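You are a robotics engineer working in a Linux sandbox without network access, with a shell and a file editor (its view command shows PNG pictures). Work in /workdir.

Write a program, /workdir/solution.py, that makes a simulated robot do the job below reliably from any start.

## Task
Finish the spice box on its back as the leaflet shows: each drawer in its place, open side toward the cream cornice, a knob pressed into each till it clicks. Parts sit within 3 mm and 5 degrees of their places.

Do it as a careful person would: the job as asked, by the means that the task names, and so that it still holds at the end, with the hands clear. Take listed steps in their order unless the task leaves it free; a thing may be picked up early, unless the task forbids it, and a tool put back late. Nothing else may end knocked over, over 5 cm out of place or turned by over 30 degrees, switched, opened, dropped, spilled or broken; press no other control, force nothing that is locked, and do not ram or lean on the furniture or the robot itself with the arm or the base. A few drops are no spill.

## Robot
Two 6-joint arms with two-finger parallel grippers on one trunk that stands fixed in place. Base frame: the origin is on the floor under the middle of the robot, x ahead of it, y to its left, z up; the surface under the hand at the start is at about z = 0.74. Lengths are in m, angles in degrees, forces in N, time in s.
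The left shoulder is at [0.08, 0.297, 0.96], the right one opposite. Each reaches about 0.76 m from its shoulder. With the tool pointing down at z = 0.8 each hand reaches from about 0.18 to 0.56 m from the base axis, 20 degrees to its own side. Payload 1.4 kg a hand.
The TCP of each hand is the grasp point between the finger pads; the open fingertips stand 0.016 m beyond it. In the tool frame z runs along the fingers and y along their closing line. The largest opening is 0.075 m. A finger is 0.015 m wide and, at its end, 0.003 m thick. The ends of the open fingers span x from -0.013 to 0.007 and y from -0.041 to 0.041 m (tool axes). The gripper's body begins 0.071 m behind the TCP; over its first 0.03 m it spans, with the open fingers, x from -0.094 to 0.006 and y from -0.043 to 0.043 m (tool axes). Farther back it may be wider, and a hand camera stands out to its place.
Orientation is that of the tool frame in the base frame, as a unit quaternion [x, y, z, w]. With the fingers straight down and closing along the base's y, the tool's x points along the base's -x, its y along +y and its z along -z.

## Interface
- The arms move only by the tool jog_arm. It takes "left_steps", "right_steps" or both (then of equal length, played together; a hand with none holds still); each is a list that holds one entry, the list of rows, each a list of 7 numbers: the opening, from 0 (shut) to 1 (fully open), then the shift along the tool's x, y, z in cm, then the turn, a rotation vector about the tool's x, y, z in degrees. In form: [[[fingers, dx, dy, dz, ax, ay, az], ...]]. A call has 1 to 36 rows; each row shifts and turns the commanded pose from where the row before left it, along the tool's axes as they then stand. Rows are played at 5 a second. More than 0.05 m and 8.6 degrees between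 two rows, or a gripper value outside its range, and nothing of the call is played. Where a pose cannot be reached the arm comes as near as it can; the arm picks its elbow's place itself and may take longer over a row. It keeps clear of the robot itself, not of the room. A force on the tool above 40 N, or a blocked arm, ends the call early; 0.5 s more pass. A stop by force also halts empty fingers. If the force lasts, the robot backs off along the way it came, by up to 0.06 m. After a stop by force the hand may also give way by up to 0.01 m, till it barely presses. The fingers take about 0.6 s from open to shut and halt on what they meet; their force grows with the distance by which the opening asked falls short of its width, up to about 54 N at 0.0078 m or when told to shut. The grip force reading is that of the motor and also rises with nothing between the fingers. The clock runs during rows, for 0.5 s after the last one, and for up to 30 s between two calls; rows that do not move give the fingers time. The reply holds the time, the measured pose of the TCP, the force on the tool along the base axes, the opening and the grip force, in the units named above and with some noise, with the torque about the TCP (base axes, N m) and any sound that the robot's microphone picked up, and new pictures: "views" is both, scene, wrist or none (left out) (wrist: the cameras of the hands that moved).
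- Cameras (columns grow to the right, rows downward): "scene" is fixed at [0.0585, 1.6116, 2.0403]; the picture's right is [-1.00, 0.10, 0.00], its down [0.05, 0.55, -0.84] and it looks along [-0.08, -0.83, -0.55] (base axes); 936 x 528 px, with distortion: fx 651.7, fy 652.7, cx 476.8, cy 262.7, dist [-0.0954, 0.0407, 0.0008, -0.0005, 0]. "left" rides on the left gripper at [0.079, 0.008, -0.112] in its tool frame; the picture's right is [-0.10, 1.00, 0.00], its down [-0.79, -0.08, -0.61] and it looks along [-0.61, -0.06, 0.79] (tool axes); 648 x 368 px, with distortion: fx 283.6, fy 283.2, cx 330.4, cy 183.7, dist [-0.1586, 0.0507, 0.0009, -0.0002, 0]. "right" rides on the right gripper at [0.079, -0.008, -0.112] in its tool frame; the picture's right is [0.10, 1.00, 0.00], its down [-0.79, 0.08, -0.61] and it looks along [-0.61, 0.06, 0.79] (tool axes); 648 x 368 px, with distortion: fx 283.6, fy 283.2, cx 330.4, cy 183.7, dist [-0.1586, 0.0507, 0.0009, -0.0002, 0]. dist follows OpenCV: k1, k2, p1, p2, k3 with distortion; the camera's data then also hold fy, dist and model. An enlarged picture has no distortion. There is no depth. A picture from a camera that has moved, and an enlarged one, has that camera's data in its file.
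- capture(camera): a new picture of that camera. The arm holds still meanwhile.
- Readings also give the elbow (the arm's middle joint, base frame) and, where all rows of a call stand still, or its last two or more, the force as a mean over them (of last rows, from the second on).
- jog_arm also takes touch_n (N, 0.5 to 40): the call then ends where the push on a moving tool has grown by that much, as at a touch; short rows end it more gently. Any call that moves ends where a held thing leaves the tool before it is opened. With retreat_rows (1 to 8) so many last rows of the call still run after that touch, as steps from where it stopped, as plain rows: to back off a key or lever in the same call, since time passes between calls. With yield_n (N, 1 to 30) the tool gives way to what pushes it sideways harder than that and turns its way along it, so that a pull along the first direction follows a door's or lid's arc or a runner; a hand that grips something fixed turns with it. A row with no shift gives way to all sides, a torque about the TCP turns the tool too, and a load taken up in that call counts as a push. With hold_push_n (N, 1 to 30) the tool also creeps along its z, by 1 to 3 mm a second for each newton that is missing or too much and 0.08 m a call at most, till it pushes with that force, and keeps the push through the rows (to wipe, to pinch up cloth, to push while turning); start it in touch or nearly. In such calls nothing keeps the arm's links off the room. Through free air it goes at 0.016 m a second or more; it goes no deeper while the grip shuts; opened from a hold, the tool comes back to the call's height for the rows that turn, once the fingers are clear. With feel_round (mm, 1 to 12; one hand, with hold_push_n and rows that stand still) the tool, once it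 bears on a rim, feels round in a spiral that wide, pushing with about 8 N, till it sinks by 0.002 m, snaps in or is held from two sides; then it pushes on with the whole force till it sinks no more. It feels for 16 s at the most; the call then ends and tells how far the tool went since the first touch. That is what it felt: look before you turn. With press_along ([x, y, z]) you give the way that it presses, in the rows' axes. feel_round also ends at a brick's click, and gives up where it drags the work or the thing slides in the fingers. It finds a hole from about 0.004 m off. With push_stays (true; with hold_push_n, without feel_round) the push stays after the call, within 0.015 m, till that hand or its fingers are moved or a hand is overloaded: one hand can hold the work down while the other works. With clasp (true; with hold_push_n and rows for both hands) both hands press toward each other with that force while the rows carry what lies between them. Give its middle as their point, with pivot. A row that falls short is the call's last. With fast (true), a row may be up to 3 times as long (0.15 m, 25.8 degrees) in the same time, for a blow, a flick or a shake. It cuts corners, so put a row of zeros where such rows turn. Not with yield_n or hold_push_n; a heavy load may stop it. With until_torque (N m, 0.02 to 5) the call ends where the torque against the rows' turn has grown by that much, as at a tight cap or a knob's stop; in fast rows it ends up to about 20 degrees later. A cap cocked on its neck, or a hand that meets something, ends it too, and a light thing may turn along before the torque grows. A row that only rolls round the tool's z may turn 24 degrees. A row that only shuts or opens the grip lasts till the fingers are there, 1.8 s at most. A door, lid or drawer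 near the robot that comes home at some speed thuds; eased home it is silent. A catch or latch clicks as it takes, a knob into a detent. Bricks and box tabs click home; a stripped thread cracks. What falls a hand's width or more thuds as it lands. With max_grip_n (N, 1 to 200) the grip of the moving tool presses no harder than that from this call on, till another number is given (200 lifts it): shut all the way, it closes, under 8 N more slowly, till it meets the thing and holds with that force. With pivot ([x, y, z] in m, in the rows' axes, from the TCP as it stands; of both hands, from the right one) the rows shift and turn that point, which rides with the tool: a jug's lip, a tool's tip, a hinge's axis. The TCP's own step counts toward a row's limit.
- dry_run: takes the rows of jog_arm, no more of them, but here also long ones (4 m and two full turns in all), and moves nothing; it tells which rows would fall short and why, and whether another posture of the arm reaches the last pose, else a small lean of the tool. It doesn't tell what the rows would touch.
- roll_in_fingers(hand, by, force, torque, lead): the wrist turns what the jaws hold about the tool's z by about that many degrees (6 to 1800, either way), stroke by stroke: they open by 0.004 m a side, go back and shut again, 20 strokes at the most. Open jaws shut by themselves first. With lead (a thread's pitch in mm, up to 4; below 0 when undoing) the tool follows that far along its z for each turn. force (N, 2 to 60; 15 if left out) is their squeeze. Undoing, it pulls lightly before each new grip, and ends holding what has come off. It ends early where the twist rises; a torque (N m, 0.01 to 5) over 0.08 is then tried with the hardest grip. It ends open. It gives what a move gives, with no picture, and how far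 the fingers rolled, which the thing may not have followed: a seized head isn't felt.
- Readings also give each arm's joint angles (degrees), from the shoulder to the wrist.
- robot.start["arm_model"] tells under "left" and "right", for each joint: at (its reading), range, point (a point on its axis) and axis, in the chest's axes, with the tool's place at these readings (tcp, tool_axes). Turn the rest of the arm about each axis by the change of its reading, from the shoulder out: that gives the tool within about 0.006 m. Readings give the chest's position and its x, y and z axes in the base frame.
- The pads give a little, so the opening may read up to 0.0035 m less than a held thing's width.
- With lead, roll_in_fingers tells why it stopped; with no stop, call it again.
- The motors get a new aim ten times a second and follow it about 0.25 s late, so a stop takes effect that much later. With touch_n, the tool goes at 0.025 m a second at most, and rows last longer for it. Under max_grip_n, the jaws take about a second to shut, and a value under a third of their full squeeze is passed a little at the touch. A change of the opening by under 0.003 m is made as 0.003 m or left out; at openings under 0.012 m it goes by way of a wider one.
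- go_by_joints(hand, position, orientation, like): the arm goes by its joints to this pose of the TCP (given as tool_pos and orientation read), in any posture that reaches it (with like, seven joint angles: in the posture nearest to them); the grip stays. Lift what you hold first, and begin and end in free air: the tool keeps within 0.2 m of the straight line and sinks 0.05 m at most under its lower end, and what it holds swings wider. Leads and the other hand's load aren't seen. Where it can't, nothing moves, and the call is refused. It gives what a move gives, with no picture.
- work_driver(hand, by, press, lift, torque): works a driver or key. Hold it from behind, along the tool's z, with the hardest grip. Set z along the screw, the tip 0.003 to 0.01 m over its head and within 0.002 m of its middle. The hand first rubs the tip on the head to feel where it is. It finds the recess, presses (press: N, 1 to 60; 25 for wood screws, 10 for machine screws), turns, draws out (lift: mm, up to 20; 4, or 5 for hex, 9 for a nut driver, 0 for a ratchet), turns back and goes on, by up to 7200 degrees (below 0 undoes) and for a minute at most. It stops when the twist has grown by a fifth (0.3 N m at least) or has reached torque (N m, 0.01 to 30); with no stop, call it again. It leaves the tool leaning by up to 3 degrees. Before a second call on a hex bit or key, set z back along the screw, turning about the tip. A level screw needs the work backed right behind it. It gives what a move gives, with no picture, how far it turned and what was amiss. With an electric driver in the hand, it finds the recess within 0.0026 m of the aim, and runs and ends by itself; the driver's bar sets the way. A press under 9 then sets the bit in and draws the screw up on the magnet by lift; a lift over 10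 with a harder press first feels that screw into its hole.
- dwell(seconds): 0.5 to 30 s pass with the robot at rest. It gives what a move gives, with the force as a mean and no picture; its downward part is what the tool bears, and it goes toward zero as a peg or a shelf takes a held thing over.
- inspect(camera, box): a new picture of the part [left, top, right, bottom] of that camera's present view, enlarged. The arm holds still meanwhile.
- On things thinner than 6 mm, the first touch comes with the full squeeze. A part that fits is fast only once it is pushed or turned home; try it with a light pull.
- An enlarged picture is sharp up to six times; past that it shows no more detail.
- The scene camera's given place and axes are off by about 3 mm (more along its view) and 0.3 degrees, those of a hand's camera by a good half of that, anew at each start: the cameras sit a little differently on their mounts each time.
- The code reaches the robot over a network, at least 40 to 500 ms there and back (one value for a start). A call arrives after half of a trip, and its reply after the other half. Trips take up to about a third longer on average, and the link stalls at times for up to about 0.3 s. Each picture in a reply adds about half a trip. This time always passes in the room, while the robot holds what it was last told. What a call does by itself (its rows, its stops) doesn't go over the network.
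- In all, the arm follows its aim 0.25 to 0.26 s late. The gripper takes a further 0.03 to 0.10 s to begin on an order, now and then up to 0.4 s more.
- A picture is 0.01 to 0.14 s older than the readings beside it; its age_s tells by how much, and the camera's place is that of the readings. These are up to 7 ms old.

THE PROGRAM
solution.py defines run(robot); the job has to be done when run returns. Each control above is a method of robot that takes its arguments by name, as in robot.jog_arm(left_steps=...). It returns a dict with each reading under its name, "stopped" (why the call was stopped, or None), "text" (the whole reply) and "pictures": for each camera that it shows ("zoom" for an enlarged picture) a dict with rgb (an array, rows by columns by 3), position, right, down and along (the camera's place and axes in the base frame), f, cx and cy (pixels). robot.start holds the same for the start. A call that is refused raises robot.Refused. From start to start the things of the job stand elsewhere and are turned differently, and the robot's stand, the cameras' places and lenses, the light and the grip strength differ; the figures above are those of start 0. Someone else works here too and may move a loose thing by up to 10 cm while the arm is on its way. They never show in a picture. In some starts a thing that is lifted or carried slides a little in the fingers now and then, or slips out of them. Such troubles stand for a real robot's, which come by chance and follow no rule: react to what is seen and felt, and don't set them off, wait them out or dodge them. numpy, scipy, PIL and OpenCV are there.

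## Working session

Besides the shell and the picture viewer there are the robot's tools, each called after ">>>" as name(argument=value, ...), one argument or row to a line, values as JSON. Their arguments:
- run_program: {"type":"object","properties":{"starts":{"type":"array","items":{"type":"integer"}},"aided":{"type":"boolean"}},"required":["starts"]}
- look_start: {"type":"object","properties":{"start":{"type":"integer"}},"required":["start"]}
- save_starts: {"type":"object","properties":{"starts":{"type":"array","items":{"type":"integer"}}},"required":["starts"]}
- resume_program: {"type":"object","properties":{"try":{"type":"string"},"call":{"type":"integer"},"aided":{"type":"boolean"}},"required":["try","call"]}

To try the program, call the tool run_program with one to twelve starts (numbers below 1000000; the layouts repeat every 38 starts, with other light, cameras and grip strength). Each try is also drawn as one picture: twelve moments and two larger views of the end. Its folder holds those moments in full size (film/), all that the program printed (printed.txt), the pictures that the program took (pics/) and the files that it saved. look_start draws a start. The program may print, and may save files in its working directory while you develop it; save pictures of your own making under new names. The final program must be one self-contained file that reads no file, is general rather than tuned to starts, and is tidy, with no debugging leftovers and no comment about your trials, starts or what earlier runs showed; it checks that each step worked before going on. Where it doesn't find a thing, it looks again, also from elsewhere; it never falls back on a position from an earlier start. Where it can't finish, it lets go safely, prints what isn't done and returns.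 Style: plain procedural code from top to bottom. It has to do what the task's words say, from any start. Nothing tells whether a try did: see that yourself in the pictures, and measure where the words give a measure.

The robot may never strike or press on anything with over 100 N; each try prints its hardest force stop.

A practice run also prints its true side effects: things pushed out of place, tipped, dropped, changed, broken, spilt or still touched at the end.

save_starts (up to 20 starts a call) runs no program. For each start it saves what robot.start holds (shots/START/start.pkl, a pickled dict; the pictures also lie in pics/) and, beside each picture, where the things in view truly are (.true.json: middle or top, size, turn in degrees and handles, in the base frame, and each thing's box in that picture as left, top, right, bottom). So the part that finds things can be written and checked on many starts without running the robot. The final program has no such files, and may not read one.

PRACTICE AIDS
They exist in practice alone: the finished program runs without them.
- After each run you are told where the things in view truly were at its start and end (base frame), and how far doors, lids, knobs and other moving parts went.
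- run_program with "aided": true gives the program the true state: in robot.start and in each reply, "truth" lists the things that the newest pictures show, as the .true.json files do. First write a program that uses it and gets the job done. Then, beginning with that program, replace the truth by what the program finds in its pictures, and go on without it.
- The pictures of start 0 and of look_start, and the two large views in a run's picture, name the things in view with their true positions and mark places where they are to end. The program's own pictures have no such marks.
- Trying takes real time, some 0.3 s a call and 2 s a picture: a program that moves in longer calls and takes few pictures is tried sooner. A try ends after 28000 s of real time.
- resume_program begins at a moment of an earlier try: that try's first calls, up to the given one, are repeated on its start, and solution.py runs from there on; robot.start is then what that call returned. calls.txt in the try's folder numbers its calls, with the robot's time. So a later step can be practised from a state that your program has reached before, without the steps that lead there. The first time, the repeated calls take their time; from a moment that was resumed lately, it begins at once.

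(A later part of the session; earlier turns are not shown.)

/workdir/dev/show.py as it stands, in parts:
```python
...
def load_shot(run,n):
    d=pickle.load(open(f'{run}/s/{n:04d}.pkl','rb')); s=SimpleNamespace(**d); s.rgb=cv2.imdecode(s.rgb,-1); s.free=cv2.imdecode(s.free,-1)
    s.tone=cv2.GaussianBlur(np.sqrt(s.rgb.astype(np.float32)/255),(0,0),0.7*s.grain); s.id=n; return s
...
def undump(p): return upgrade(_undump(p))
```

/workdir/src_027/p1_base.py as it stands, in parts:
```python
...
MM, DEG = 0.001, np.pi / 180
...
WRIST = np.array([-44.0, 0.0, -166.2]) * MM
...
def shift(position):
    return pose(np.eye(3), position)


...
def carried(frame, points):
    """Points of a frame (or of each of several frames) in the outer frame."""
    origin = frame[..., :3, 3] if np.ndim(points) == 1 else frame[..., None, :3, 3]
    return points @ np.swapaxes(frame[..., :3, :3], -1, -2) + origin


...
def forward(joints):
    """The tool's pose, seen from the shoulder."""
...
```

```bash
cd /workdir && sed -n 378,388p runs/027_start6/calls.txt | cut -c1-400; sed -n 1,330p src/p1_base.py
```

```text
378 946.1 s jog_arm
379 946.4 s inspect
380 948.2 s jog_arm
381 950.6 s jog_arm
382 951.8 s jog_arm
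383 953.0 s jog_arm
384 954.2 s jog_arm
385 955.5 s jog_arm
386 957.0 s jog_arm
387 959.4 s jog_arm
388 961.8 s jog_arm
"""Finish the spice box: seven drawers into their cells, then a knob pressed into each.

Places are kept in the box's frame: the origin is the middle of its face, x points to the cornice and z up.
Each arm first learns its own errors from pictures of the box; all else is then measured with the hand cameras.
"""
import functools
import itertools
from types import SimpleNamespace

import cv2
import numpy as np
from scipy.spatial.transform import Rotation

MM, DEG = 0.001, np.pi / 180
UP = np.array([0.0, 0.0, 1.0])
TIME_LIMIT = 4500
TIME_LIMIT = 2800  #dbg

# The work: sizes of the parts, and the cell that the leaflet gives to each drawer.
FACE_HEIGHT, BOARD, TABLE = 0.825, -76 * MM, -85 * MM
CELLS = {"blue": (27.5, 82.5), "teal": (27.5, 27.5), "green": (27.5, -27.5), "yellow": (27.5, -82.5),
         "purple": (-27.5, 73.33), "orange": (-27.5, 0.0), "cream": (-27.5, -73.33)}
CARCASS = np.array([(-61, -116, -76), (61, 116, 0)]) * MM
CORNICE = np.array([(61, -124, -76), (70, 124, 8)]) * MM
CREST = np.array([(70, -110, -76), (101, 110, -55)]) * MM
FEET = np.array([(-74, -112, -76), (-61, 112, -4)]) * MM
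RACK = np.array([(-160, -170, -76), (-130, 170, -64)]) * MM
PLANK = np.array([(-195, -400, -85), (135, 400, -76)]) * MM
KNOB_SEAT, KNOB_LEAN, PEG_END, DRAWER_FOOT = 14.5 * MM, 76 * DEG, -24.5 * MM * UP, -70 * MM * UP
AREA = np.array([(-230, -540), (220, 540)]) * MM

# The arms: joint ranges, the wrist's place in the tool frame, and how far each joint trails and jumps.
SHOULDERS = {"left": (0.06, 0.3, 0.96), "right": (0.06, -0.3, 0.96)}
BEAM = np.array([(-0.2, -0.435, 0.795), (0.16, 0.435, 0.86)])
WRIST = np.array([-44.0, 0.0, -166.2]) * MM
LOWEST = np.array([-148, -88, 2, -88, -88, -118]) * DEG
HIGHEST = np.array([148, 118, 175, 88, 88, 118]) * DEG
TRAIL = np.array([0.42, 1.6, 1.0, 1.35, 1.2, 1.0]) * DEG
USUAL_TRAILS = np.array([(-0.35, -0.1, -0.3, -1.3, -1.1, -1.0), (0.35, 0.5, -0.2, 1.3, 1.1, 1.0)]) * DEG
TRAILS_PER_LOAD = np.array([(0, -0.2, -0.18, -0.3, 0, 0), (0, 0.09, 0.19, 0, 0, 0)]) * DEG
JUMP = np.array([0.35, 0.55, 0.6, 0.5, 0.45, 0.35]) * DEG
STIFFNESS = np.array([80.0, 80, 80, 10, 10, 10])
# Under a light pull a joint gives by these shares of it: at once, and over five seconds.
FLEX, CREEP = np.array([0.4, 0.05, 0.12, 0.12, 0.04, 0.08]), np.array([0.35, 0.04, 0.1, 0.04, 0.01, 0.02])
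EASE = 0.55 * TRAIL * (FLEX + CREEP)
NUDGES = np.vstack([np.zeros(6), np.eye(6) * 1e-5])
ROW_UNITS = np.r_[[DEG] * 3, [10 * MM] * 3]
FULL_OPENING, PAD, FINGERTIP = 75 * MM, np.array([-2.5, 0, 9.5]) * MM, np.array([-2.5, 0, 16]) * MM

# An arm's errors: joint offsets, sag per N m, gear play, the stand's place and the camera's seat.
OFFSET, SAG, PLAY, STAND, SEAT = (slice(k, k + 6) for k in range(0, 30, 6))
ERROR_UNITS = np.r_[[DEG] * 21, [MM] * 3, [DEG] * 3, [MM] * 3]
USUAL_ERRORS = ERROR_UNITS * np.r_[[0] * 6, 0, 0.055, 0.02, 0.35, 0.55, 0, -0.14, -0.05, -0.02, -0.08, -0.13, -0.1,
                                   0, -0.9, 0, 0, 0, 0, [0] * 6]
ERROR_SPREAD = ERROR_UNITS * np.r_[0.5, 0.4, 0.6, 4, 1.5, 2.5, 0.01, 0.02, 0.03, 0.15, 0.2, 0.01, [0.03] * 6,
                                   0.2, 0.3, 1, 40, 40, 10, 0.17, 0.17, 0.17, 1.7, 1.7, 3]
VIEW_SCATTER = np.diag(np.r_[[0.1 * DEG] * 3, [0.4 * MM] * 3] ** 2)


# ---------------------------------------------------------------- poses

def pose(rotation, position):
    shape = np.broadcast_shapes(np.shape(rotation)[:-2], np.shape(position)[:-1])
    out = np.zeros(shape + (4, 4))
    out[..., :3, :3], out[..., :3, 3], out[..., 3, 3] = rotation, position, 1
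    return out


def shift(position):
    return pose(np.eye(3), position)


def turn(axis, angle):
    vector = np.multiply.outer(angle, np.eye(3)["xyz".index(axis)])
    return twist(np.concatenate([vector, 0 * vector], -1))


def twist(motion):
    """The pose for a rotation vector followed by a position."""
    motion = np.asarray(motion, float)
    rotation = Rotation.from_rotvec(motion[..., :3].reshape(-1, 3)).as_matrix()
    return pose(rotation.reshape(motion.shape[:-1] + (3, 3)), motion[..., 3:])


def untwist(frame):
    vector = Rotation.from_matrix(frame[..., :3, :3].reshape(-1, 3, 3)).as_rotvec()
    return np.concatenate([vector.reshape(frame.shape[:-2] + (3,)), frame[..., :3, 3]], -1)


def inverse(frame):
    back = np.swapaxes(frame[..., :3, :3], -1, -2)
    return pose(back, -(back @ frame[..., :3, 3:])[..., 0])


def carried(frame, points):
    """Points of a frame (or of each of several frames) in the outer frame."""
    origin = frame[..., :3, 3] if np.ndim(points) == 1 else frame[..., None, :3, 3]
    return points @ np.swapaxes(frame[..., :3, :3], -1, -2) + origin


def length(vectors):
    return np.linalg.norm(vectors, axis=-1)


def unit(vectors):
    return vectors / np.maximum(length(vectors), 1e-12)[..., None]


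def corners(block):
    return np.array(list(itertools.product(*np.transpose(block))))


def grown(block, margin):
    return block + np.array([[-margin], [margin]])


def lattice(low, high, step):
    axes = [np.linspace(a, b, int(np.ceil((b - a) / step)) + 1) for a, b in zip(low, high)]
    return np.stack(np.meshgrid(*axes, indexing="ij"), -1).reshape(-1, len(axes))


def crossed(points, eye, block):
    """Whether a block lies between the points and the eye."""
    way = np.where(abs(eye - points) < 1e-9, 1e-9, eye - points)
    low, high = (block[0] + 0.3 * MM - points) / way, (block[1] - 0.3 * MM - points) / way
    enter, leave = np.minimum(low, high).max(-1), np.maximum(low, high).min(-1)
    return (leave > np.maximum(enter, 0)) & (enter < 1)


# ---------------------------------------------------------------- the arm's geometry and its errors

def forward(joints):
    """The tool's pose, seen from the shoulder."""
    swing, upper, elbow, wrist, side, roll = (joints[..., k, None] for k in range(6))
    outward = np.concatenate([np.cos(swing), np.sin(swing), 0 * swing], -1)
    pitch = upper + elbow + wrist
    links = [np.sin(a) * outward + np.cos(a) * UP
             for a in (upper, upper + elbow - 13.76 * DEG, pitch, pitch + np.pi / 2)]
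    centre = 0.02 * outward + 0.264 * links[0] + 0.2522 * links[1] + 0.074 * links[2]
    z = np.cos(side) * links[2] + np.sin(side) * np.cross(UP, outward)
    x = np.cos(roll) * links[3] + np.sin(roll) * np.cross(z, links[3])
    rotation = np.stack([x, np.cross(z, x), z], -1)
    return pose(rotation, centre - rotation @ WRIST)


def backward(tool):
    """The joints for a pose seen from the shoulder, and how far the elbow is from being stretched."""
    centre, x, z = carried(tool, WRIST), tool[..., :3, 0], tool[..., :3, 2]
    swing = np.arctan2(centre[..., 1], centre[..., 0])
    cos, sin = np.cos(swing), np.sin(swing)
    pitch = np.arctan2(z[..., 0] * cos + z[..., 1] * sin, z[..., 2]) % (2 * np.pi)
    side = np.arcsin(np.clip(z[..., 1] * cos - z[..., 0] * sin, -1, 1))
    unrolled = np.stack([np.cos(pitch) * cos, np.cos(pitch) * sin, -np.sin(pitch)], -1)
    roll = np.arctan2((x * np.cross(z, unrolled)).sum(-1), (x * unrolled).sum(-1))
    out = length(centre[..., :2]) - 0.02 - 0.074 * np.sin(pitch)
    high = centre[..., 2] - 0.074 * np.cos(pitch)
    bend = np.arccos(np.clip((out ** 2 + high ** 2 - 0.264 ** 2 - 0.2522 ** 2) / (2 * 0.264 * 0.2522), -1, 1))
    upper = np.arctan2(out, high) - np.arctan2(0.2522 * np.sin(bend), 0.264 + 0.2522 * np.cos(bend))
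    elbow = bend + 13.76 * DEG
    return np.stack([swing, upper, elbow, pitch - upper - elbow, side, roll], -1), bend


def gravity(joints):
    """The torque of the arm's weight on each joint."""
    upper, elbow, wrist, side = (joints[..., k] for k in range(1, 5))
    pitch = upper + elbow + wrist
    on_wrist = np.sin(pitch) * (1.0 + 0.52 * np.cos(side))
    on_elbow = on_wrist + 5.2 * np.sin(upper + elbow - 13.76 * DEG)
    return np.stack([0 * side, on_elbow + 8.3 * np.sin(upper), on_elbow, on_wrist,
                     0.52 * np.sin(side) * np.cos(pitch), 0 * side], -1)


def deflection(errors, joints, way):
    """How far the links stand from where the motors read."""
    return errors[OFFSET] + errors[SAG] * gravity(joints) + errors[PLAY] * way


def tool_at(arm, joints, way=0, errors=None):
    errors = arm.errors if errors is None else errors
    return arm.root @ twist(errors[STAND]) @ forward(joints + deflection(errors, joints, way))


def tool_now(arm):
    return tool_at(arm, arm.joints, arm.way)


def camera_at(arm, joints, way=0, errors=None):
    errors = arm.errors if errors is None else errors
    return tool_at(arm, joints, way, errors) @ arm.mount @ twist(errors[SEAT])


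def joints_for(arm, tool):
    """The readings that put the true tool at a pose, and the room left to the nearest joint's end."""
    links, bend = backward(inverse(arm.root @ twist(arm.errors[STAND])) @ tool)
    joints = links - deflection(arm.errors, links - deflection(arm.errors, links, 0), 0)
    return joints, np.minimum(np.minimum(joints - LOWEST, HIGHEST - joints).min(-1), bend - 8 * DEG)


def error_slopes(arm, joints, way):
    """How the camera's pose changes with each of the arm's errors."""
    back = inverse(camera_at(arm, joints, way))
    return np.stack([untwist(camera_at(arm, joints, way, arm.errors + step) @ back) / 1e-6
                     for step in np.eye(30) * 1e-6], -1)


def camera_doubt(arm, joints, way=0):
    slopes = error_slopes(arm, joints, way)
    return slopes @ arm.doubt @ np.swapaxes(slopes, -1, -2) + VIEW_SCATTER


def calibrate(arm):
    """Fit the arm's errors to all its sights of the box."""
    joints, way, seen, weight = (np.array(column) for column in zip(*arm.sights))
    for _ in range(4):
        miss = untwist(seen @ inverse(camera_at(arm, joints, way)))
        slopes = error_slopes(arm, joints, way)
        trust = weight / (1 + np.einsum("ni,nij,nj->n", miss, weight, miss) / 30)[:, None, None]
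        pull = np.swapaxes(slopes, 1, 2) @ trust
        arm.doubt = np.linalg.inv((pull @ slopes).sum(0) + np.diag(ERROR_SPREAD ** -2))
        arm.errors = arm.errors + arm.doubt @ ((pull @ miss[..., None]).sum(0)[:, 0]
                                               + (USUAL_ERRORS - arm.errors) / ERROR_SPREAD ** 2)


# ---------------------------------------------------------------- the hand's shape and what is in its way

def hand_parts(opening):
    """Convex parts of the gripper in the tool frame: fingertips, finger roots, their slides and the body."""
    tip = [(3, 16, 3), (-8, 16, 3), (6, 6, 4), (-14, 8, 4), (8, -10, 7), (-25, -10, 7)]
    root = [(8, -10, 7), (-25, -10, 7), (11, -44, 22), (-46, -44, 22)]
    slide = [(11, -44, 22), (-94, -52, 22), (13, -75, 24), (-94, -75, 24)]
    parts = [np.array([(x * MM, side * (opening / 2 + outer * thick * MM), z * MM) for x, z, thick in shape
                       for outer in (0, 1)]) for shape in (tip, root, slide) for side in (1, -1)]
    return parts + [corners(np.array([(-94, -43, -90), (10, 43, -66)]) * MM)]


@functools.cache
def hand_points(opening):
    """Points on the hand's surface: those of the fingertips, and those of all the rest."""
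    parts = hand_parts(opening)
    spans = [np.linspace(a, b, count) for part, count in zip(parts, (3, 3, 3, 3, 6, 6, 6))
             for a, b in itertools.combinations(part, 2)]
    points = np.vstack(spans)
    points = points[np.unique(np.round(points / (5 * MM)), axis=0, return_index=True)[1]]
    points = points[(points[:, 2] > -67 * MM) | (points[:, 0] > 9 * MM) | (abs(points[:, 1]) > 42 * MM)]
    ring = np.array([(np.cos(a), np.sin(a), 0) for a in np.arange(8) * np.pi / 4])
    camera = np.array([(x, y, z) for x, z in ((90, -96), (104, -112), (88, -126), (74, -108)) for y in (-19, 0, 19)])
    rest = [points[points[:, 2] < -11 * MM], camera * MM, np.linspace((10, 0, -108), (70, 0, -108), 4) * MM,
            WRIST + 55 * MM * ring, WRIST + 32 * MM * ring + 50 * MM * UP]
    return points[points[:, 2] >= -11 * MM], np.vstack(rest)


def map_cells(points):
    return (np.clip((points[..., 0] + 0.7) / (2 * MM) + 0.5, 0, 599).astype(np.int32),
            np.clip((points[..., 1] + 0.9) / (2 * MM) + 0.5, 0, 899).astype(np.int32))


def raise_map(heights, points, top=None):
    """Raise the map to a solid's top all over its footprint."""
    patch = np.zeros(heights.shape, np.uint8)
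    cv2.fillConvexPoly(patch, cv2.convexHull(np.column_stack(map_cells(points)[::-1])), 1)
    np.maximum(heights, points[:, 2].max() if top is None else top, out=heights, where=patch > 0)


def map_room(job, without=None):
    """Map the height of all that a hand could meet, grown sideways by 0, 2, 6 and 12 mm."""
    heights = np.full((600, 900), TABLE, np.float32)
    body = np.array([grown(BEAM, -25 * MM), [(-0.2, -0.07, 0), (0.05, 0.07, 2)], [(0, 0.24, 0), (0.12, 0.36, 1.0)],
                     [(0, -0.36, 0), (0.12, -0.24, 1.0)]])
    box = CARCASS, CORNICE, CREST, FEET
    for frame, blocks in ((np.eye(4), box), (job.board, (PLANK, RACK)), (job.arms[0].body, body)):
        for block in blocks:
            raise_map(heights, carried(frame, corners(block)))
    x, y = np.meshgrid(np.arange(600) * 2 * MM - 0.7, np.arange(900) * 2 * MM - 0.9, indexing="ij")
    x, y, _ = carried(inverse(job.leaflet), np.dstack([x, y, 0 * x])).transpose(2, 0, 1)
    sheet = (abs(y) < (0.22 if job.surveyed else 0.35)) & (x < 0.25)
    np.maximum(heights, TABLE + np.minimum(2 * (x + 5 * MM), 0.275), out=heights, where=sheet)
    if not job.surveyed:
        raise_map(heights, np.c_[corners(AREA), np.zeros(4)])
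    for thing in job.drawers + job.knobs:
        if thing is not without and thing.pose is not None:
            for part in thing.shape.solids:
                raise_map(heights, carried(thing.pose, part))
    job.heights = {margin: cv2.dilate(heights, cv2.getStructuringElement(cv2.MORPH_ELLIPSE, (margin + 1,) * 2))
                   for margin in (0, 2, 6, 12)}


def beside_beam(arm, joints):
    """The tool's poses in the robot's base frame: the true ones, and those by which the robot guards itself."""
    return np.array([inverse(arm.body) @ tool_at(arm, joints), shift(arm.shoulder) @ forward(joints)])


def beam_room(arm, joints, points):
    """For each posture, how far some points of the hand stay from the beam of the robot's stand."""
    frames, room = beside_beam(arm, joints).astype(np.float32), np.full(len(joints), 0.1)
    near = np.nonzero((frames[1, :, 0, 3] < 0.42) & (frames[1, :, 2, 3] < 0.97))[0]
    for part in np.array_split(near, len(near) // 1500 + 1):
        placed = carried(frames[:, part], points.astype(np.float32))
        room[part] = length(placed - np.clip(placed, *BEAM.astype(np.float32))).min((0, 2))
    return room


def raised(arm, tools, height, tips):
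    """Poses some height above others, and so far out from the beam that the fingertips can pass it."""
    placed = carried(beside_beam(arm, joints_for(arm, tools)[0]), tips)
    beneath = (placed[..., 2] < BEAM[1, 2]) & (abs(placed[..., 1]) < BEAM[1, 1] + 15 * MM)
    out = np.clip(beneath * (BEAM[1, 0] + 10 * MM - placed[..., 0]), 0, 25 * MM).max((0, -1))
    return shift(np.multiply.outer(height, UP) + np.multiply.outer(out, arm.body[:3, 0])) @ tools


def headroom(heights, frames, points):
    """For each frame, how far the lowest of its points stands over the map."""
    out = np.empty(len(frames))
    for k in range(0, len(frames), 4000):
        placed = carried(frames[k:k + 4000].astype(np.float32), points.astype(np.float32))
        out[k:k + 4000] = (placed[..., 2] - heights[map_cells(placed)]).min(-1)
    return out


# ---------------------------------------------------------------- moving an arm

def new_arm(name, start):
    arm = SimpleNamespace(name=name, shoulder=np.array(SHOULDERS[name]), errors=USUAL_ERRORS.copy(),
                          doubt=np.diag(ERROR_SPREAD ** 2), sights=[], way=np.zeros(6), joints=None,
                          trails=USUAL_TRAILS.copy(), grip=1.0, load=np.zeros((0, 3)), snaps=0)
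    read(arm, start)
    side = 1 if name == "right" else -1
    arm.mount = pose(Rotation.from_matrix([[0.0975 * side, -0.7871, -0.6091], [0.9952, 0.0771 * side, 0.0597 * side],
                                           [0, -0.612, 0.7909]]).as_matrix(), (0.079, -0.00775 * side, -0.11235))
    arm.root = shift(arm.shoulder - (0.44, -0.06, FACE_HEIGHT))
    arm.lens_bias = start["pictures"][name]["position"] - arm.shoulder - (forward(arm.joints) @ arm.mount)[:3, 3]
```

```bash
cd /workdir && sed -n 330,510p src/p1_base.py
```

```text
    arm.lens_bias = start["pictures"][name]["position"] - arm.shoulder - (forward(arm.joints) @ arm.mount)[:3, 3]
    arm.aim = arm.joints.copy()
    return arm


def read(arm, reply):
    """Take the joints from the tool's reading and the dials together, and follow the play in their gears."""
    rotation = Rotation.from_quat(reply[arm.name + "_orientation"]).as_matrix()
    told = pose(rotation, np.array(reply[arm.name + "_tool_pos"]) - arm.shoulder)
    side = 1 if arm.name == "right" else -1
    dials = np.array(reply[arm.name + "_joint angles"])[[0, 1, 3, 4, 5, 6]] - (0, 0, 0, 0, 90, 0)
    dials = dials * (side, 1, 1, 1, -side, side) * DEG
    misses = untwist(inverse(told) @ forward(dials + NUDGES)) * (1, 1, 1, 15, 15, 15)
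    slopes = (misses[1:] - misses[0]) / 1e-5
    joints = dials - np.linalg.solve(slopes @ slopes.T + np.eye(6), slopes @ misses[0])
    if arm.joints is not None:
        arm.way = np.clip(arm.way + (joints - arm.joints) / (0.15 * DEG), -1, 1)
    arm.joints, arm.opening, arm.time = joints, reply[arm.name + "_gripper_width"], reply["time"]
    arm.snaps += any(sound in line for line in reply["text"].splitlines() if line.startswith("heard")
                     for sound in ("snap", "click"))
    arm.force, arm.text = np.array(reply[arm.name + "_ft_force"]), reply["text"]  #dbg


def overdue(job):
    return max(arm.time for arm in job.arms) > TIME_LIMIT


def regain_aim(job, arm):
    """Make the commanded pose known again by sending the arm to where it is."""
    here = forward(np.clip(arm.joints, LOWEST + DEG, HIGHEST - DEG))
    try:
        read(arm, job.robot.go_by_joints(hand=arm.name, position=(here[:3, 3] + arm.shoulder).tolist(),
                                         orientation=Rotation.from_matrix(here[:3, :3]).as_quat().tolist()))
    except job.robot.Refused:
        log("regain refused")  #dbg
    arm.aim = backward(here)[0]


def play(job, arm, aims, grip=None, still=1, pace=1.0):
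    """Send the joints' aim through some postures. Tells whether all rows were played."""
    arm.grip = arm.grip if grip is None else float(np.clip(grip, 0, 1))
    path = [arm.aim]
    for aim in np.clip(np.reshape(aims, (-1, 6)), LOWEST + 0.3 * DEG, HIGHEST - 0.3 * DEG):
        frames = forward(np.linspace(path[-1], aim, 21))
        steps = untwist(inverse(frames[:-1]) @ frames[1:])
        count = 20 * max(length(steps[:, 3:]).max() / (40 * MM), length(steps[:, :3]).max() / (7.5 * DEG)) / pace
        path += list(np.linspace(path[-1], aim, max(int(np.ceil(count)), 1) + 1)[1:])
    commanded, rows = forward(arm.aim), []
    for frame in forward(np.array(path))[1:]:
        step = np.round(untwist(inverse(commanded) @ frame) / ROW_UNITS, 2)
        commanded = commanded @ twist(step * ROW_UNITS)
        rows.append([arm.grip, *np.roll(step, 3).tolist()])
    rows += [[arm.grip] + [0.0] * 6] * still
    for k in range(0, len(rows), 36):
        try:
            reply = job.robot.jog_arm(**{arm.name + "_steps": [rows[k:k + 36]]})
        except job.robot.Refused:
            log("  REFUSED", rows[k:k + 36])  #dbg
            regain_aim(job, arm)
            return False
        read(arm, reply)
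        trace(job, arm, reply)  #dbg
        if reply["stopped"] or "out of reach" in reply["text"]:
            arm.halted = carried(tool_now(arm), PAD)
            regain_aim(job, arm)
            return False
    arm.aim = backward(commanded)[0]
    return True


def trail(arm, joints, way):
    """How far each joint trails its aim when it moves one way."""
    trails = arm.trails + TRAILS_PER_LOAD * gravity(joints)
    return np.where(way > 0, trails[1], trails[0])


def bearing(arm, tip, force):
    """How far the joints' aims must lead for a point of the tool to push with a force."""
    points = carried(tool_at(arm, arm.joints + NUDGES), tip)
    return (points[1:] - points[0]) @ force / 1e-5 / STIFFNESS


def follow(job, arm, postures, pace=1.0, push=None, still=1):
    """Bring the joints through some postures, each aim leading by what its joint trails and by a push."""
    aims, last = [], arm.joints
    for posture in np.reshape(postures, (-1, 6)):
        lead = trail(arm, posture, posture - last) * (abs(posture - last) > 0.02 * DEG)
        aims += [last + lead] * (len(aims) == 0) + [posture + lead]
        before, last = last, posture
    if push is not None:
        return play(job, arm, aims + push, pace=pace, still=still)
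    done = play(job, arm, aims, pace=pace, still=still)
    surprise = arm.aim - arm.joints - lead
    if done: DBG.trails.append((arm.name, arm.joints, last - before, arm.aim - arm.joints, pace, len(arm.load)))  #dbg
    telling = done & ((np.arange(6) > 0) | (pace < 0.5))
    arm.trails += 0.22 * np.clip(surprise, -TRAIL, TRAIL) * telling * [last - before < -DEG, last - before > DEG]
    return done


def settle(job, arm, goal, tip, within, lean, gap=0.0, tries=12):
    """Bring a point of the tool to its place in a goal pose, or a gap above it on the shoulder's arc through it.

    A joint that has far to go is made to jump; the others creep under a pull too light to break them loose.
    Gives the miss that is left, as a multiple of the one allowed.
    """
    weights = 1 / np.r_[[lean] * 3, within, within, 0.6 * gap or within]
    pull, stuck = np.zeros(6), np.zeros(6)
    for attempt in range(tries + 1):
        frames = tool_at(arm, arm.joints + NUDGES, arm.way)
        frames = np.concatenate([frames, goal[None]])
        changes = np.c_[untwist(frames[1:] @ inverse(frames[0]))[:, :3],
                        carried(frames[1:], tip) - carried(frames[0], tip)]
        if gap:
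            changes[:, :5] -= np.outer(changes[:, 5] / changes[1, 5], changes[1, :5])
            changes[6, 5] += gap
        slopes, miss = (changes[:6] * weights).T / 1e-5, changes[6] * weights
        off = max(length(miss[:3]), length(miss[3:5]), abs(miss[5]))
        if off < 1 or attempt == tries:
            log("  settle", attempt, changes[6] / np.r_[[DEG] * 3, [MM] * 3])  #dbg
            return off
        step = np.linalg.solve(slopes.T @ slopes + np.diag(0.02 / EASE ** 2), slopes.T @ miss)
        way = np.sign(step)
        step -= arm.errors[PLAY] * (way - arm.way) * (abs(step) > 0.03 * DEG)
        lead, jumping, before = trail(arm, arm.joints, way), abs(step) > 0.65 * JUMP, arm.joints
        pull = np.clip((step + FLEX * pull) / (FLEX + CREEP), -0.55 * TRAIL, 0.55 * TRAIL) * ~jumping.any()
        stuck *= jumping & (way == np.sign(stuck))
        if not play(job, arm, before + pull + (step + lead + stuck) * jumping, still=1 if jumping.any() else 24):
            break
        if DBG.verbose: log("     ", changes[6] / np.r_[[DEG] * 3, [MM] * 3], step / DEG, jumping * 1, (arm.joints - before) / DEG)  #dbg
        stuck = np.where(abs(arm.joints - before) < 0.4 * JUMP, stuck + 0.6 * JUMP * way, 0)
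    return np.inf


def moving_parts(arm):
    tips, rest = hand_points(round(max(arm.opening, arm.grip * FULL_OPENING), 3))
    return np.vstack([tips, arm.load]), rest


def free_room(job, arm, joints, points):
    """For each posture, how far some points of the hand stay from everything."""
    return np.minimum(headroom(job.heights[12], tool_at(arm, joints), points), beam_room(arm, joints, points))


def travel(job, arm, goal):
    """Go to a posture through free air, straight or by way of higher postures."""
    points = np.vstack(moving_parts(arm))
    for _ in range(2):
        lifts = np.array([(0, 0, 0, 0, 0, 0)] + [(0, -a, -b, c, 0, 0) for a, b, c in
                         ((5, 0, 0), (10, 0, 0), (18, 0, 0), (30, 0, 0), (5, 8, 4), (10, 16, 8), (16, 26, 12))]) * DEG
        ends = np.array([arm.joints, goal])
        vias = [(np.linspace(*ends, 4)[1:3] + lift) for lift in lifts]
        vias += [ends + (a, b) for a in lifts for b in lifts]
        routes = np.array([[ends[0], *np.clip(via, LOWEST + 3 * DEG, HIGHEST - 3 * DEG), ends[1]] for via in vias])
        samples = np.concatenate([np.linspace(routes[:, k], routes[:, k + 1], count, axis=1)
                                  for k, count in enumerate((10, 24, 10))], 1)
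        frames = tool_at(arm, samples)
        room = free_room(job, arm, samples.reshape(-1, 6), points).reshape(len(routes), -1)
        gone = np.cumsum(length(np.diff(frames[..., :3, 3], axis=1, prepend=frames[:, :1, :3, 3])), 1)
        wanted = np.minimum(room[:, :1] + 0.4 * gone, room[:, -1:] + 0.4 * (gone[:, -1:] - gone))
        lack = np.maximum(np.minimum(wanted, 35 * MM) - room, 0).max(1)
        best = (gone[:, -1] + 30 * lack).argmin()
        if lack[best] > 10 * MM: log("  tight route", lack[best], room[best].min())  #dbg
        if follow(job, arm, routes[best, 1:], still=2):
            return True
    return False


def park(job, arm):
    side = np.sign(arm.shoulder[1])
    if abs(arm.joints[0] - side * 45 * DEG) > 5 * DEG or tool_now(arm)[2, 3] < 0.17:
        travel(job, arm, np.array([side * 45, 0, 88, 72, 0, 0]) * DEG)


def use(job, arm):
    """Clear the table's air for one arm."""
    if job.active not in (None, arm):
        park(job, job.active)
    job.active = arm
```

```bash
cd /workdir/dev && python3 - <<'E'
from show import *
job=undump('../runs/027_start6/d374.pkl')
for n in (379,389,406,417,420,423,434,445,558,570):
    s=load_shot('../runs/027_start6',n); arm=[a for a in job.arms if a.name==s.hand][0]
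    T=shift(arm.shoulder)@forward(s.joints)
    print(n,s.hand,s.joints/DEG,'tcp',T[:3,3],'wrist',carried(T,WRIST),'z',T[:3,2],'x',T[:3,0])
E
python3 -c "
import cv2
a=cv2.imread('/workdir/runs/027_start6/pics/000_scene.png'); b=cv2.imread('/workdir/runs/027_start6/pics/000_left.png'); print(a.shape)
import numpy as np
cv2.imwrite('/workdir/v/a.png',a)"; ls ../runs/027_start6/film
```

```text
379 left [-22.5   39.41  78.1   37.59 -15.49   7.09] tcp [0.5  0.08 0.87] wrist [0.49 0.12 1.04] z [ 0.27 -0.4  -0.87] x [-0.77  0.45 -0.45]
389 left [-22.62  39.59  77.54  36.74 -15.32   8.22] tcp [0.51 0.07 0.87] wrist [0.49 0.12 1.04] z [ 0.29 -0.41 -0.87] x [-0.75  0.46 -0.47]
406 left [-20.68  26.93 112.98  -8.6  -19.6    2.31] tcp [0.5  0.08 0.86] wrist [0.43 0.16 1.  ] z [ 0.54 -0.56 -0.62] x [-0.59  0.26 -0.76]
417 right [36.52 71.26 22.69 56.1  15.58 -4.05] tcp [0.52 0.09 0.86] wrist [0.51 0.03 1.02] z [ 0.23  0.5  -0.83] x [-0.65 -0.56 -0.51]
420 left [-41.18  66.21  39.24  80.95  28.92  88.23] tcp [0.51 0.07 0.86] wrist [ 0.44 -0.03  0.99] z [ 0.24  0.43 -0.87] x [0.59 0.64 0.48]
423 right [35.92 66.66 30.91 53.99 16.01 -3.84] tcp [0.51 0.08 0.86] wrist [0.5  0.02 1.03] z [ 0.21  0.49 -0.85] x [-0.67 -0.56 -0.49]
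434 left [-41.64  65.51  41.43  79.81  28.91  87.88] tcp [0.5  0.07 0.86] wrist [ 0.44 -0.03  0.98] z [ 0.24  0.43 -0.87] x [0.6  0.64 0.48]
445 right [36.39 70.84 22.22 56.98 16.25 -4.17] tcp [0.51 0.09 0.87] wrist [0.51 0.03 1.03] z [ 0.22  0.51 -0.83] x [-0.65 -0.56 -0.52]
558 left [-26.02  49.93  75.73  25.33   9.08 -22.12] tcp [0.55 0.07 0.81] wrist [0.5  0.08 0.97] z [ 0.5  -0.07 -0.86] x [-0.87  0.01 -0.5 ]
570 left [-26.3   48.5   70.39  28.17   7.92 -19.07] tcp [0.56 0.06 0.84] wrist [0.51 0.08 1.01] z [ 0.54 -0.12 -0.83] x [-0.83  0.05 -0.55]
(528, 936, 3)
00_0s.png
01_58s.png
02_123s.png
03_236s.png
04_377s.png
05_583s.png
06_901s.png
07_1110s.png
08_1375s.png
09_1700s.png
10_2100s.png
11_2552s.png
```

View /workdir/v/a.png

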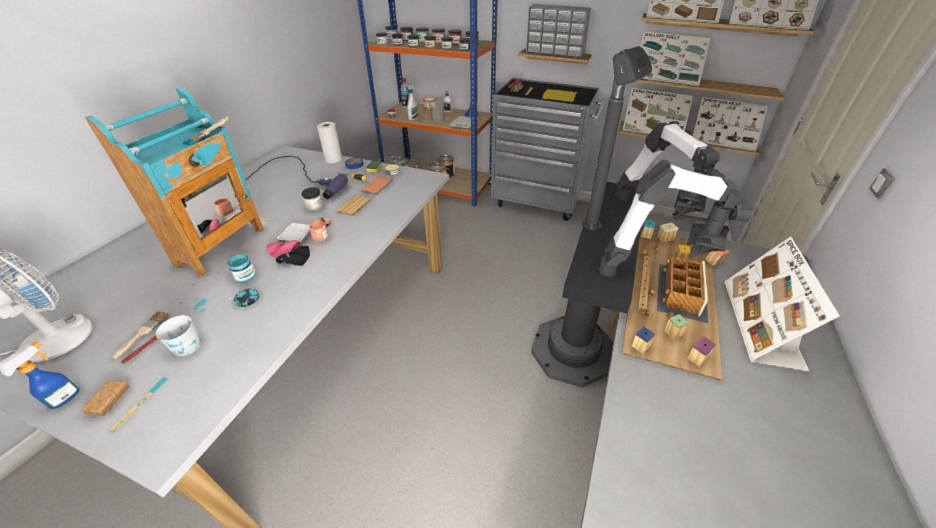

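```bash
cd /workdir/dev && python3 - <<'E'
from show import *
import pickle
T=pickle.load(open('../runs/027_start6/trails.pkl','rb'))
L=[t for t in T if t[0]=='left']
print(len(L))
for t in L[14:52]: print(t[1]/DEG,'mv',t[2]/DEG,'tr',t[3]/DEG,t[4])
for f in ('ready','d251','d374','d445','d568'):
    j=undump(f'../runs/027_start6/{f}.pkl'); print(f,j.arms[0].trails/DEG)
E
sed -n 107,133p ../runs/027_start6/log.txt | cut -c1-150
```

```text
104
[-29.45  48.49  56.42  67.81  -6.69  28.22] mv [0. 0. 0. 0. 0. 0.] tr [-0.08  0.2  -0.13  0.51  0.57 -1.  ] 1.0
[-14.47  34.99  75.72  74.62  -5.06 -52.87] mv [0. 0. 0. 0. 0. 0.] tr [ 0.35 -0.52 -0.01  0.39  0.18 -0.98] 1.0
[ -31.12   -5.46  128.11   47.29   15.59 -107.18] mv [0. 0. 0. 0. 0. 0.] tr [-0.3  -0.39  0.38 -1.4   1.06 -0.72] 1.0
[44.99 -0.45 88.8  71.05  0.89 -0.97] mv [0. 0. 0. 0. 0. 0.] tr [ 0.02  0.44 -0.79  0.95 -0.89  0.98] 1.0
[ -7.29  28.08  97.88  79.41 -26.89  78.71] mv [0. 0. 0. 0. 0. 0.] tr [-0.24  0.46  0.16  0.54 -0.77  0.62] 1.0
[44.67  0.71 87.68 72.59 -0.62  0.87] mv [0. 0. 0. 0. 0. 0.] tr [ 0.34 -0.7   0.31 -0.59  0.61 -0.86] 1.0
[ 9.34 26.89 90.3  74.54 -9.07 66.47] mv [0. 0. 0. 0. 0. 0.] tr [ 0.42  0.95 -0.93  0.04  0.26  0.2 ] 1.0
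[ -8.29  23.87 102.33  82.51 -16.53  88.5 ] mv [0. 0. 0. 0. 0. 0.] tr [ 0.64 -0.01 -0.09  0.29  0.05  0.45] 1.0
[-42.89  21.75  94.74  74.27 -20.92  99.61] mv [0. 0. 0. 0. 0. 0.] tr [ 1.15  0.49 -0.57 -1.03  0.58  0.7 ] 1.0
[-27.82  38.48  75.67  76.23 -16.62  57.61] mv [  5.3    5.84  -6.67   0.61   1.6  -14.06] tr [ 1.2   2.13 -2.12  1.17  1.61 -1.17] 1.0
[-33.2    9.49  97.1   83.26  -4.36 -40.2 ] mv [0. 0. 0. 0. 0. 0.] tr [ 0.52 -0.02  0.47 -0.32  1.16 -1.61] 1.0
[44.92  1.21 86.8  72.5  -0.32  0.9 ] mv [26.07  1.84 -3.03 -3.75  1.45 13.4 ] tr [ 0.42 -0.12 -0.3  -1.88  1.53  0.11] 1.0
[-16.8    9.72 124.44  59.7  -12.8  -36.24] mv [0. 0. 0. 0. 0. 0.] tr [ 0.57  0.83 -0.14 -1.27  0.3  -1.39] 1.0
[-33.34  -4.01 137.42  46.71  -3.34 -34.27] mv [0. 0. 0. 0. 0. 0.] tr [ 0.61  0.55  0.09 -1.89  1.67  0.39] 1.0
[-33.34  -3.07 139.83  41.98  -2.28 -34.18] mv [ 0.59  2.34  1.88 -5.47  1.67  0.36] tr [ 0.95  2.09  0.28 -2.09  1.89  1.09] 0.25
[-33.44   0.55 141.94  35.98  -2.29 -33.96] mv [ 0.15  2.58  0.94 -2.88  0.38  0.16] tr [ 0.98  2.15  0.59 -2.23  2.03  0.81] 0.15
[-33.77  -6.79 138.57  45.39  -2.52 -33.93] mv [ 0.05 -2.38 -2.49  4.88 -0.    0.05] tr [ 0.71  0.31 -1.49  0.26  0.08  0.73] 0.25
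[44.76  0.36 87.9  71.67 -0.31 -0.02] mv [0. 0. 0. 0. 0. 0.] tr [ 0.24 -0.37  0.11  0.33  0.3   0.02] 1.0
[-22.5   39.41  78.1   37.59 -15.49   7.09] mv [0. 0. 0. 0. 0. 0.] tr [ 1.13  1.2  -1.2  -0.36  0.37  0.85] 1.0
[-22.56  42.03  80.95  31.36 -15.12   8.23] mv [ 0.83  1.78  0.66 -2.75  0.14  0.82] tr [ 1.64  2.63 -0.29 -1.13  1.45  1.18] 0.25
[-22.91  38.44  77.93  36.4  -15.34   8.16] mv [ 0.02 -1.05 -2.33  3.38 -0.01  0.02] tr [ 0.53 -0.96 -2.03  1.36  0.06 -0.04] 0.25
[-22.62  39.59  77.54  36.74 -15.32   8.22] mv [0. 0. 0. 0. 0. 0.] tr [ 1.38  1.28 -1.37  0.82  0.22  0.41] 1.0
[-22.71  42.1   81.15  30.83 -14.18   7.3 ] mv [ 0.61  1.66  1.04 -2.53  0.55 -0.09] tr [ 1.37  2.66 -0.24 -0.95  1.43 -0.42] 0.25
[-22.42  42.83  82.15  25.35 -13.62   8.34] mv [ 0.37  1.29  0.22 -1.15  0.09  0.25] tr [1.06 3.78 0.56 0.92 0.87 0.37] 0.15
[-23.4   38.13  83.5   26.79 -10.85   7.95] mv [ 0.02 -1.31 -1.97  3.29 -0.01  0.02] tr [ 0.77 -0.98 -2.68  1.73  0.68  0.38] 0.25
[-20.68  26.93 112.98  -8.6  -19.6    2.31] mv [  1.26   1.21   9.43 -11.79  -2.7   -1.71] tr [ 1.42  2.19 -0.52 -1.37 -0.47 -0.54] 1.0
[-20.39  31.01 113.87 -15.5  -21.96   3.66] mv [ 0.98  2.28 -0.06 -2.81 -1.23  1.05] tr [ 1.63  2.58 -2.24 -0.13 -0.94  1.62] 0.25
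[-20.84  25.83 112.25  -8.86 -22.01   3.49] mv [ 0.02 -2.22 -1.37  3.59 -0.01  0.01] tr [ 0.46 -0.88 -2.46  1.86  0.11  0.04] 0.25
[44.98  1.36 87.43 72.24 -0.29  0.82] mv [21.95 -3.61 -8.08 26.95  7.34 -1.16] tr [ 0.38 -1.81 -1.3   1.14  1.71 -1.75] 1.0
[-41.18  66.21  39.24  80.95  28.92  88.23] mv [0. 0. 0. 0. 0. 0.] tr [ 1.36  2.51 -4.41  2.07  1.38  0.99] 1.0
[44.65  1.14 86.96 73.03 -0.3   0.56] mv [ 28.73 -12.07  16.25  -2.98  -9.64 -29.41] tr [ 0.7  -1.9   1.54 -1.96 -0.68 -1.66] 1.0
[-41.64  65.51  41.43  79.81  28.91  87.88] mv [0. 0. 0. 0. 0. 0.] tr [ 1.31  2.72 -5.23  2.52  1.34  0.93] 1.0
[-41.89  67.9   42.62  77.8   30.47  87.59] mv [ 0.88  1.51 -1.87 -0.46  1.1   0.02] tr [ 1.62  3.47 -3.9  -0.1   2.    0.19] 0.25
[-42.29  62.62  43.31  80.62  29.98  88.18] mv [ 0.03 -0.55 -2.91  3.45  0.    0.03] tr [ 0.68 -0.9  -3.22  2.06  0.68  0.95] 0.25
[44.73  1.5  86.61 73.17  0.21  1.82] mv [0. 0. 0. 0. 0. 0.] tr [ 0.28 -1.5   1.38 -1.17 -0.22 -1.81] 1.0
[-21.62  42.63  73.21  40.9  -17.24  10.39] mv [0. 0. 0. 0. 0. 0.] tr [ 0.81  0.49 -0.99 -0.88  0.26  0.55] 1.0
[44.86  0.75 87.42 71.84 -0.8   1.21] mv [0. 0. 0. 0. 0. 0.] tr [ 0.15 -0.75  0.58  0.16  0.8  -1.21] 1.0
[-21.75  42.24  74.16  40.05 -17.31  10.36] mv [0. 0. 0. 0. 0. 0.] tr [ 0.81  0.66 -1.27 -0.6   0.3   0.39] 1.0
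ready [[-0.35 -0.11 -0.3  -1.23 -1.13 -1.  ]
 [ 0.35  0.42 -0.02  1.31  1.1   1.01]]
d251 [[-0.35  0.15 -0.37 -1.66 -1.13 -1.04]
 [ 0.35  0.88 -0.14  1.08  1.42  0.81]]
d374 [[-0.35  0.15 -0.37 -1.66 -1.13 -1.04]
 [ 0.35  0.88 -0.14  1.08  1.42  0.81]]
d445 [[-0.35  0.1  -1.2  -0.99 -0.91 -1.23]
 [ 0.35  1.72 -0.36  1.5   1.6   0.99]]
d568 [[-0.35  0.52 -1.6  -0.57 -0.87 -1.02]
 [ 0.35  1.6  -0.51  1.48  1.69  0.98]]
[154] MOVE teal right cost 1.62 to teal [-154.67  360.16   -5.46] [27.5 27.5 25. ] tilt 1.0 0.0 True 376.9
[157]   see teal zoom 2.4 hits 50 share 0.81 [ 1.46 -0.9  -0.54 -1.16 -4.56 -1.13] [-150.12  358.91   -6.58]
[164]   settle 4 [ 0.2  -0.49  0.11 -1.08  1.12  2.48]
[171]   settle 6 [ -1.87   0.53  -0.27   1.63  -1.46 -10.94]
[171]   take False 60.0 [ -1.88  -0.47  -0.32   1.96   1.38 -10.84]
[173] MOVE teal right cost 1.92 to teal [-150.12  358.91   -6.58] [27.5 27.5 25. ] tilt 13.0 12.0 True 430.4
[175]   see teal zoom 2.2 hits 62 share 0.54 [-0.15  1.11  0.07 -0.77  6.05 -1.43] [-156.22  358.36   -7.91]
[175] MOVE teal right cost 2.22 to teal [-156.22  358.36   -7.91] [27.5 27.5 25. ] tilt 1.0 0.0 True 437.3
[177]   see teal zoom 2.3 hits 39 share 0.65 [ 0.63 -1.97  0.4   1.04 -4.14  2.63] [-152.01  359.26   -5.35]
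[177] MOVE teal right cost 1.94 to teal [-152.01  359.26   -5.35] [27.5 27.5 25. ] tilt 13.0 12.0 True 445.0
[179]   see teal zoom 2.2 hits 70 share 0.60 [-0.71  2.07 -0.52 -1.62  3.55 -2.33] [-155.66  357.83   -7.64]
[181]   settle 0 [ 0.15 -0.24  0.46 -0.61  1.64  1.68]
[182]    ! right None right hand out of reach, approached as far as the arm can: row 5 (row 5: the arm would meet the robot's body; short by 0.005 m a
[183]   take False 60.0 [  0.01  -0.21   0.34  -1.95   1.21 -13.19]
[185] MOVE teal right cost 2.22 to teal [-155.66  357.83   -7.64] [27.5 27.5 25. ] tilt 1.0 0.0 True 465.5
[187]   see teal zoom 2.2 hits 91 share 0.76 [-0.52  0.84 -0.33  2.86 -4.2   0.39] [-151.36  360.55   -7.3 ]
[187] MOVE teal left cost 2.19 to None [-151.36  360.55   -7.3 ] [ 46.09 361.64  -6.  ] tilt 1.0 0.0 True 472.9
[190]   see teal zoom 2.8 hits 50 share 0.83 [ 0.28 -0.27  0.35 -2.1   2.86  0.66] [-154.29  358.57   -6.6 ]
[197]   settle 4 [ 1.32  0.66 -0.    1.5   3.45 -3.04]
[204]   settle 6 [ 1.4   0.76  0.17  1.45  3.14 -2.27]
[204]   take False 60.0 [ 1.37 -0.8   0.19  1.51 -2.96 -2.2 ]
[206] MOVE teal right cost 2.29 to teal [-154.29  358.57   -6.6 ] [27.5 27.5 25. ] tilt 1.0 0.0 True 511.4
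[209]   see teal zoom 2.7 hits 77 share 0.74 [-0.54  0.18 -0.31  1.39 -4.15 -1.41] [-150.12  359.82   -8.07]
[212]   settle 0 [-0.21 -0.02 -0.29  1.02  0.28 -1.65]
[219]   settle 6 [-0.25  0.06 -0.09  0.85 -1.82 -1.72]
[220]   take True 45.1 [-0.17 -0.02 -0.06  0.85  1.23 -1.26]
[223]   anchor right hits 114 share 0.77 [ 0.45 -0.62  0.24  2.02  2.25 -0.51]
```

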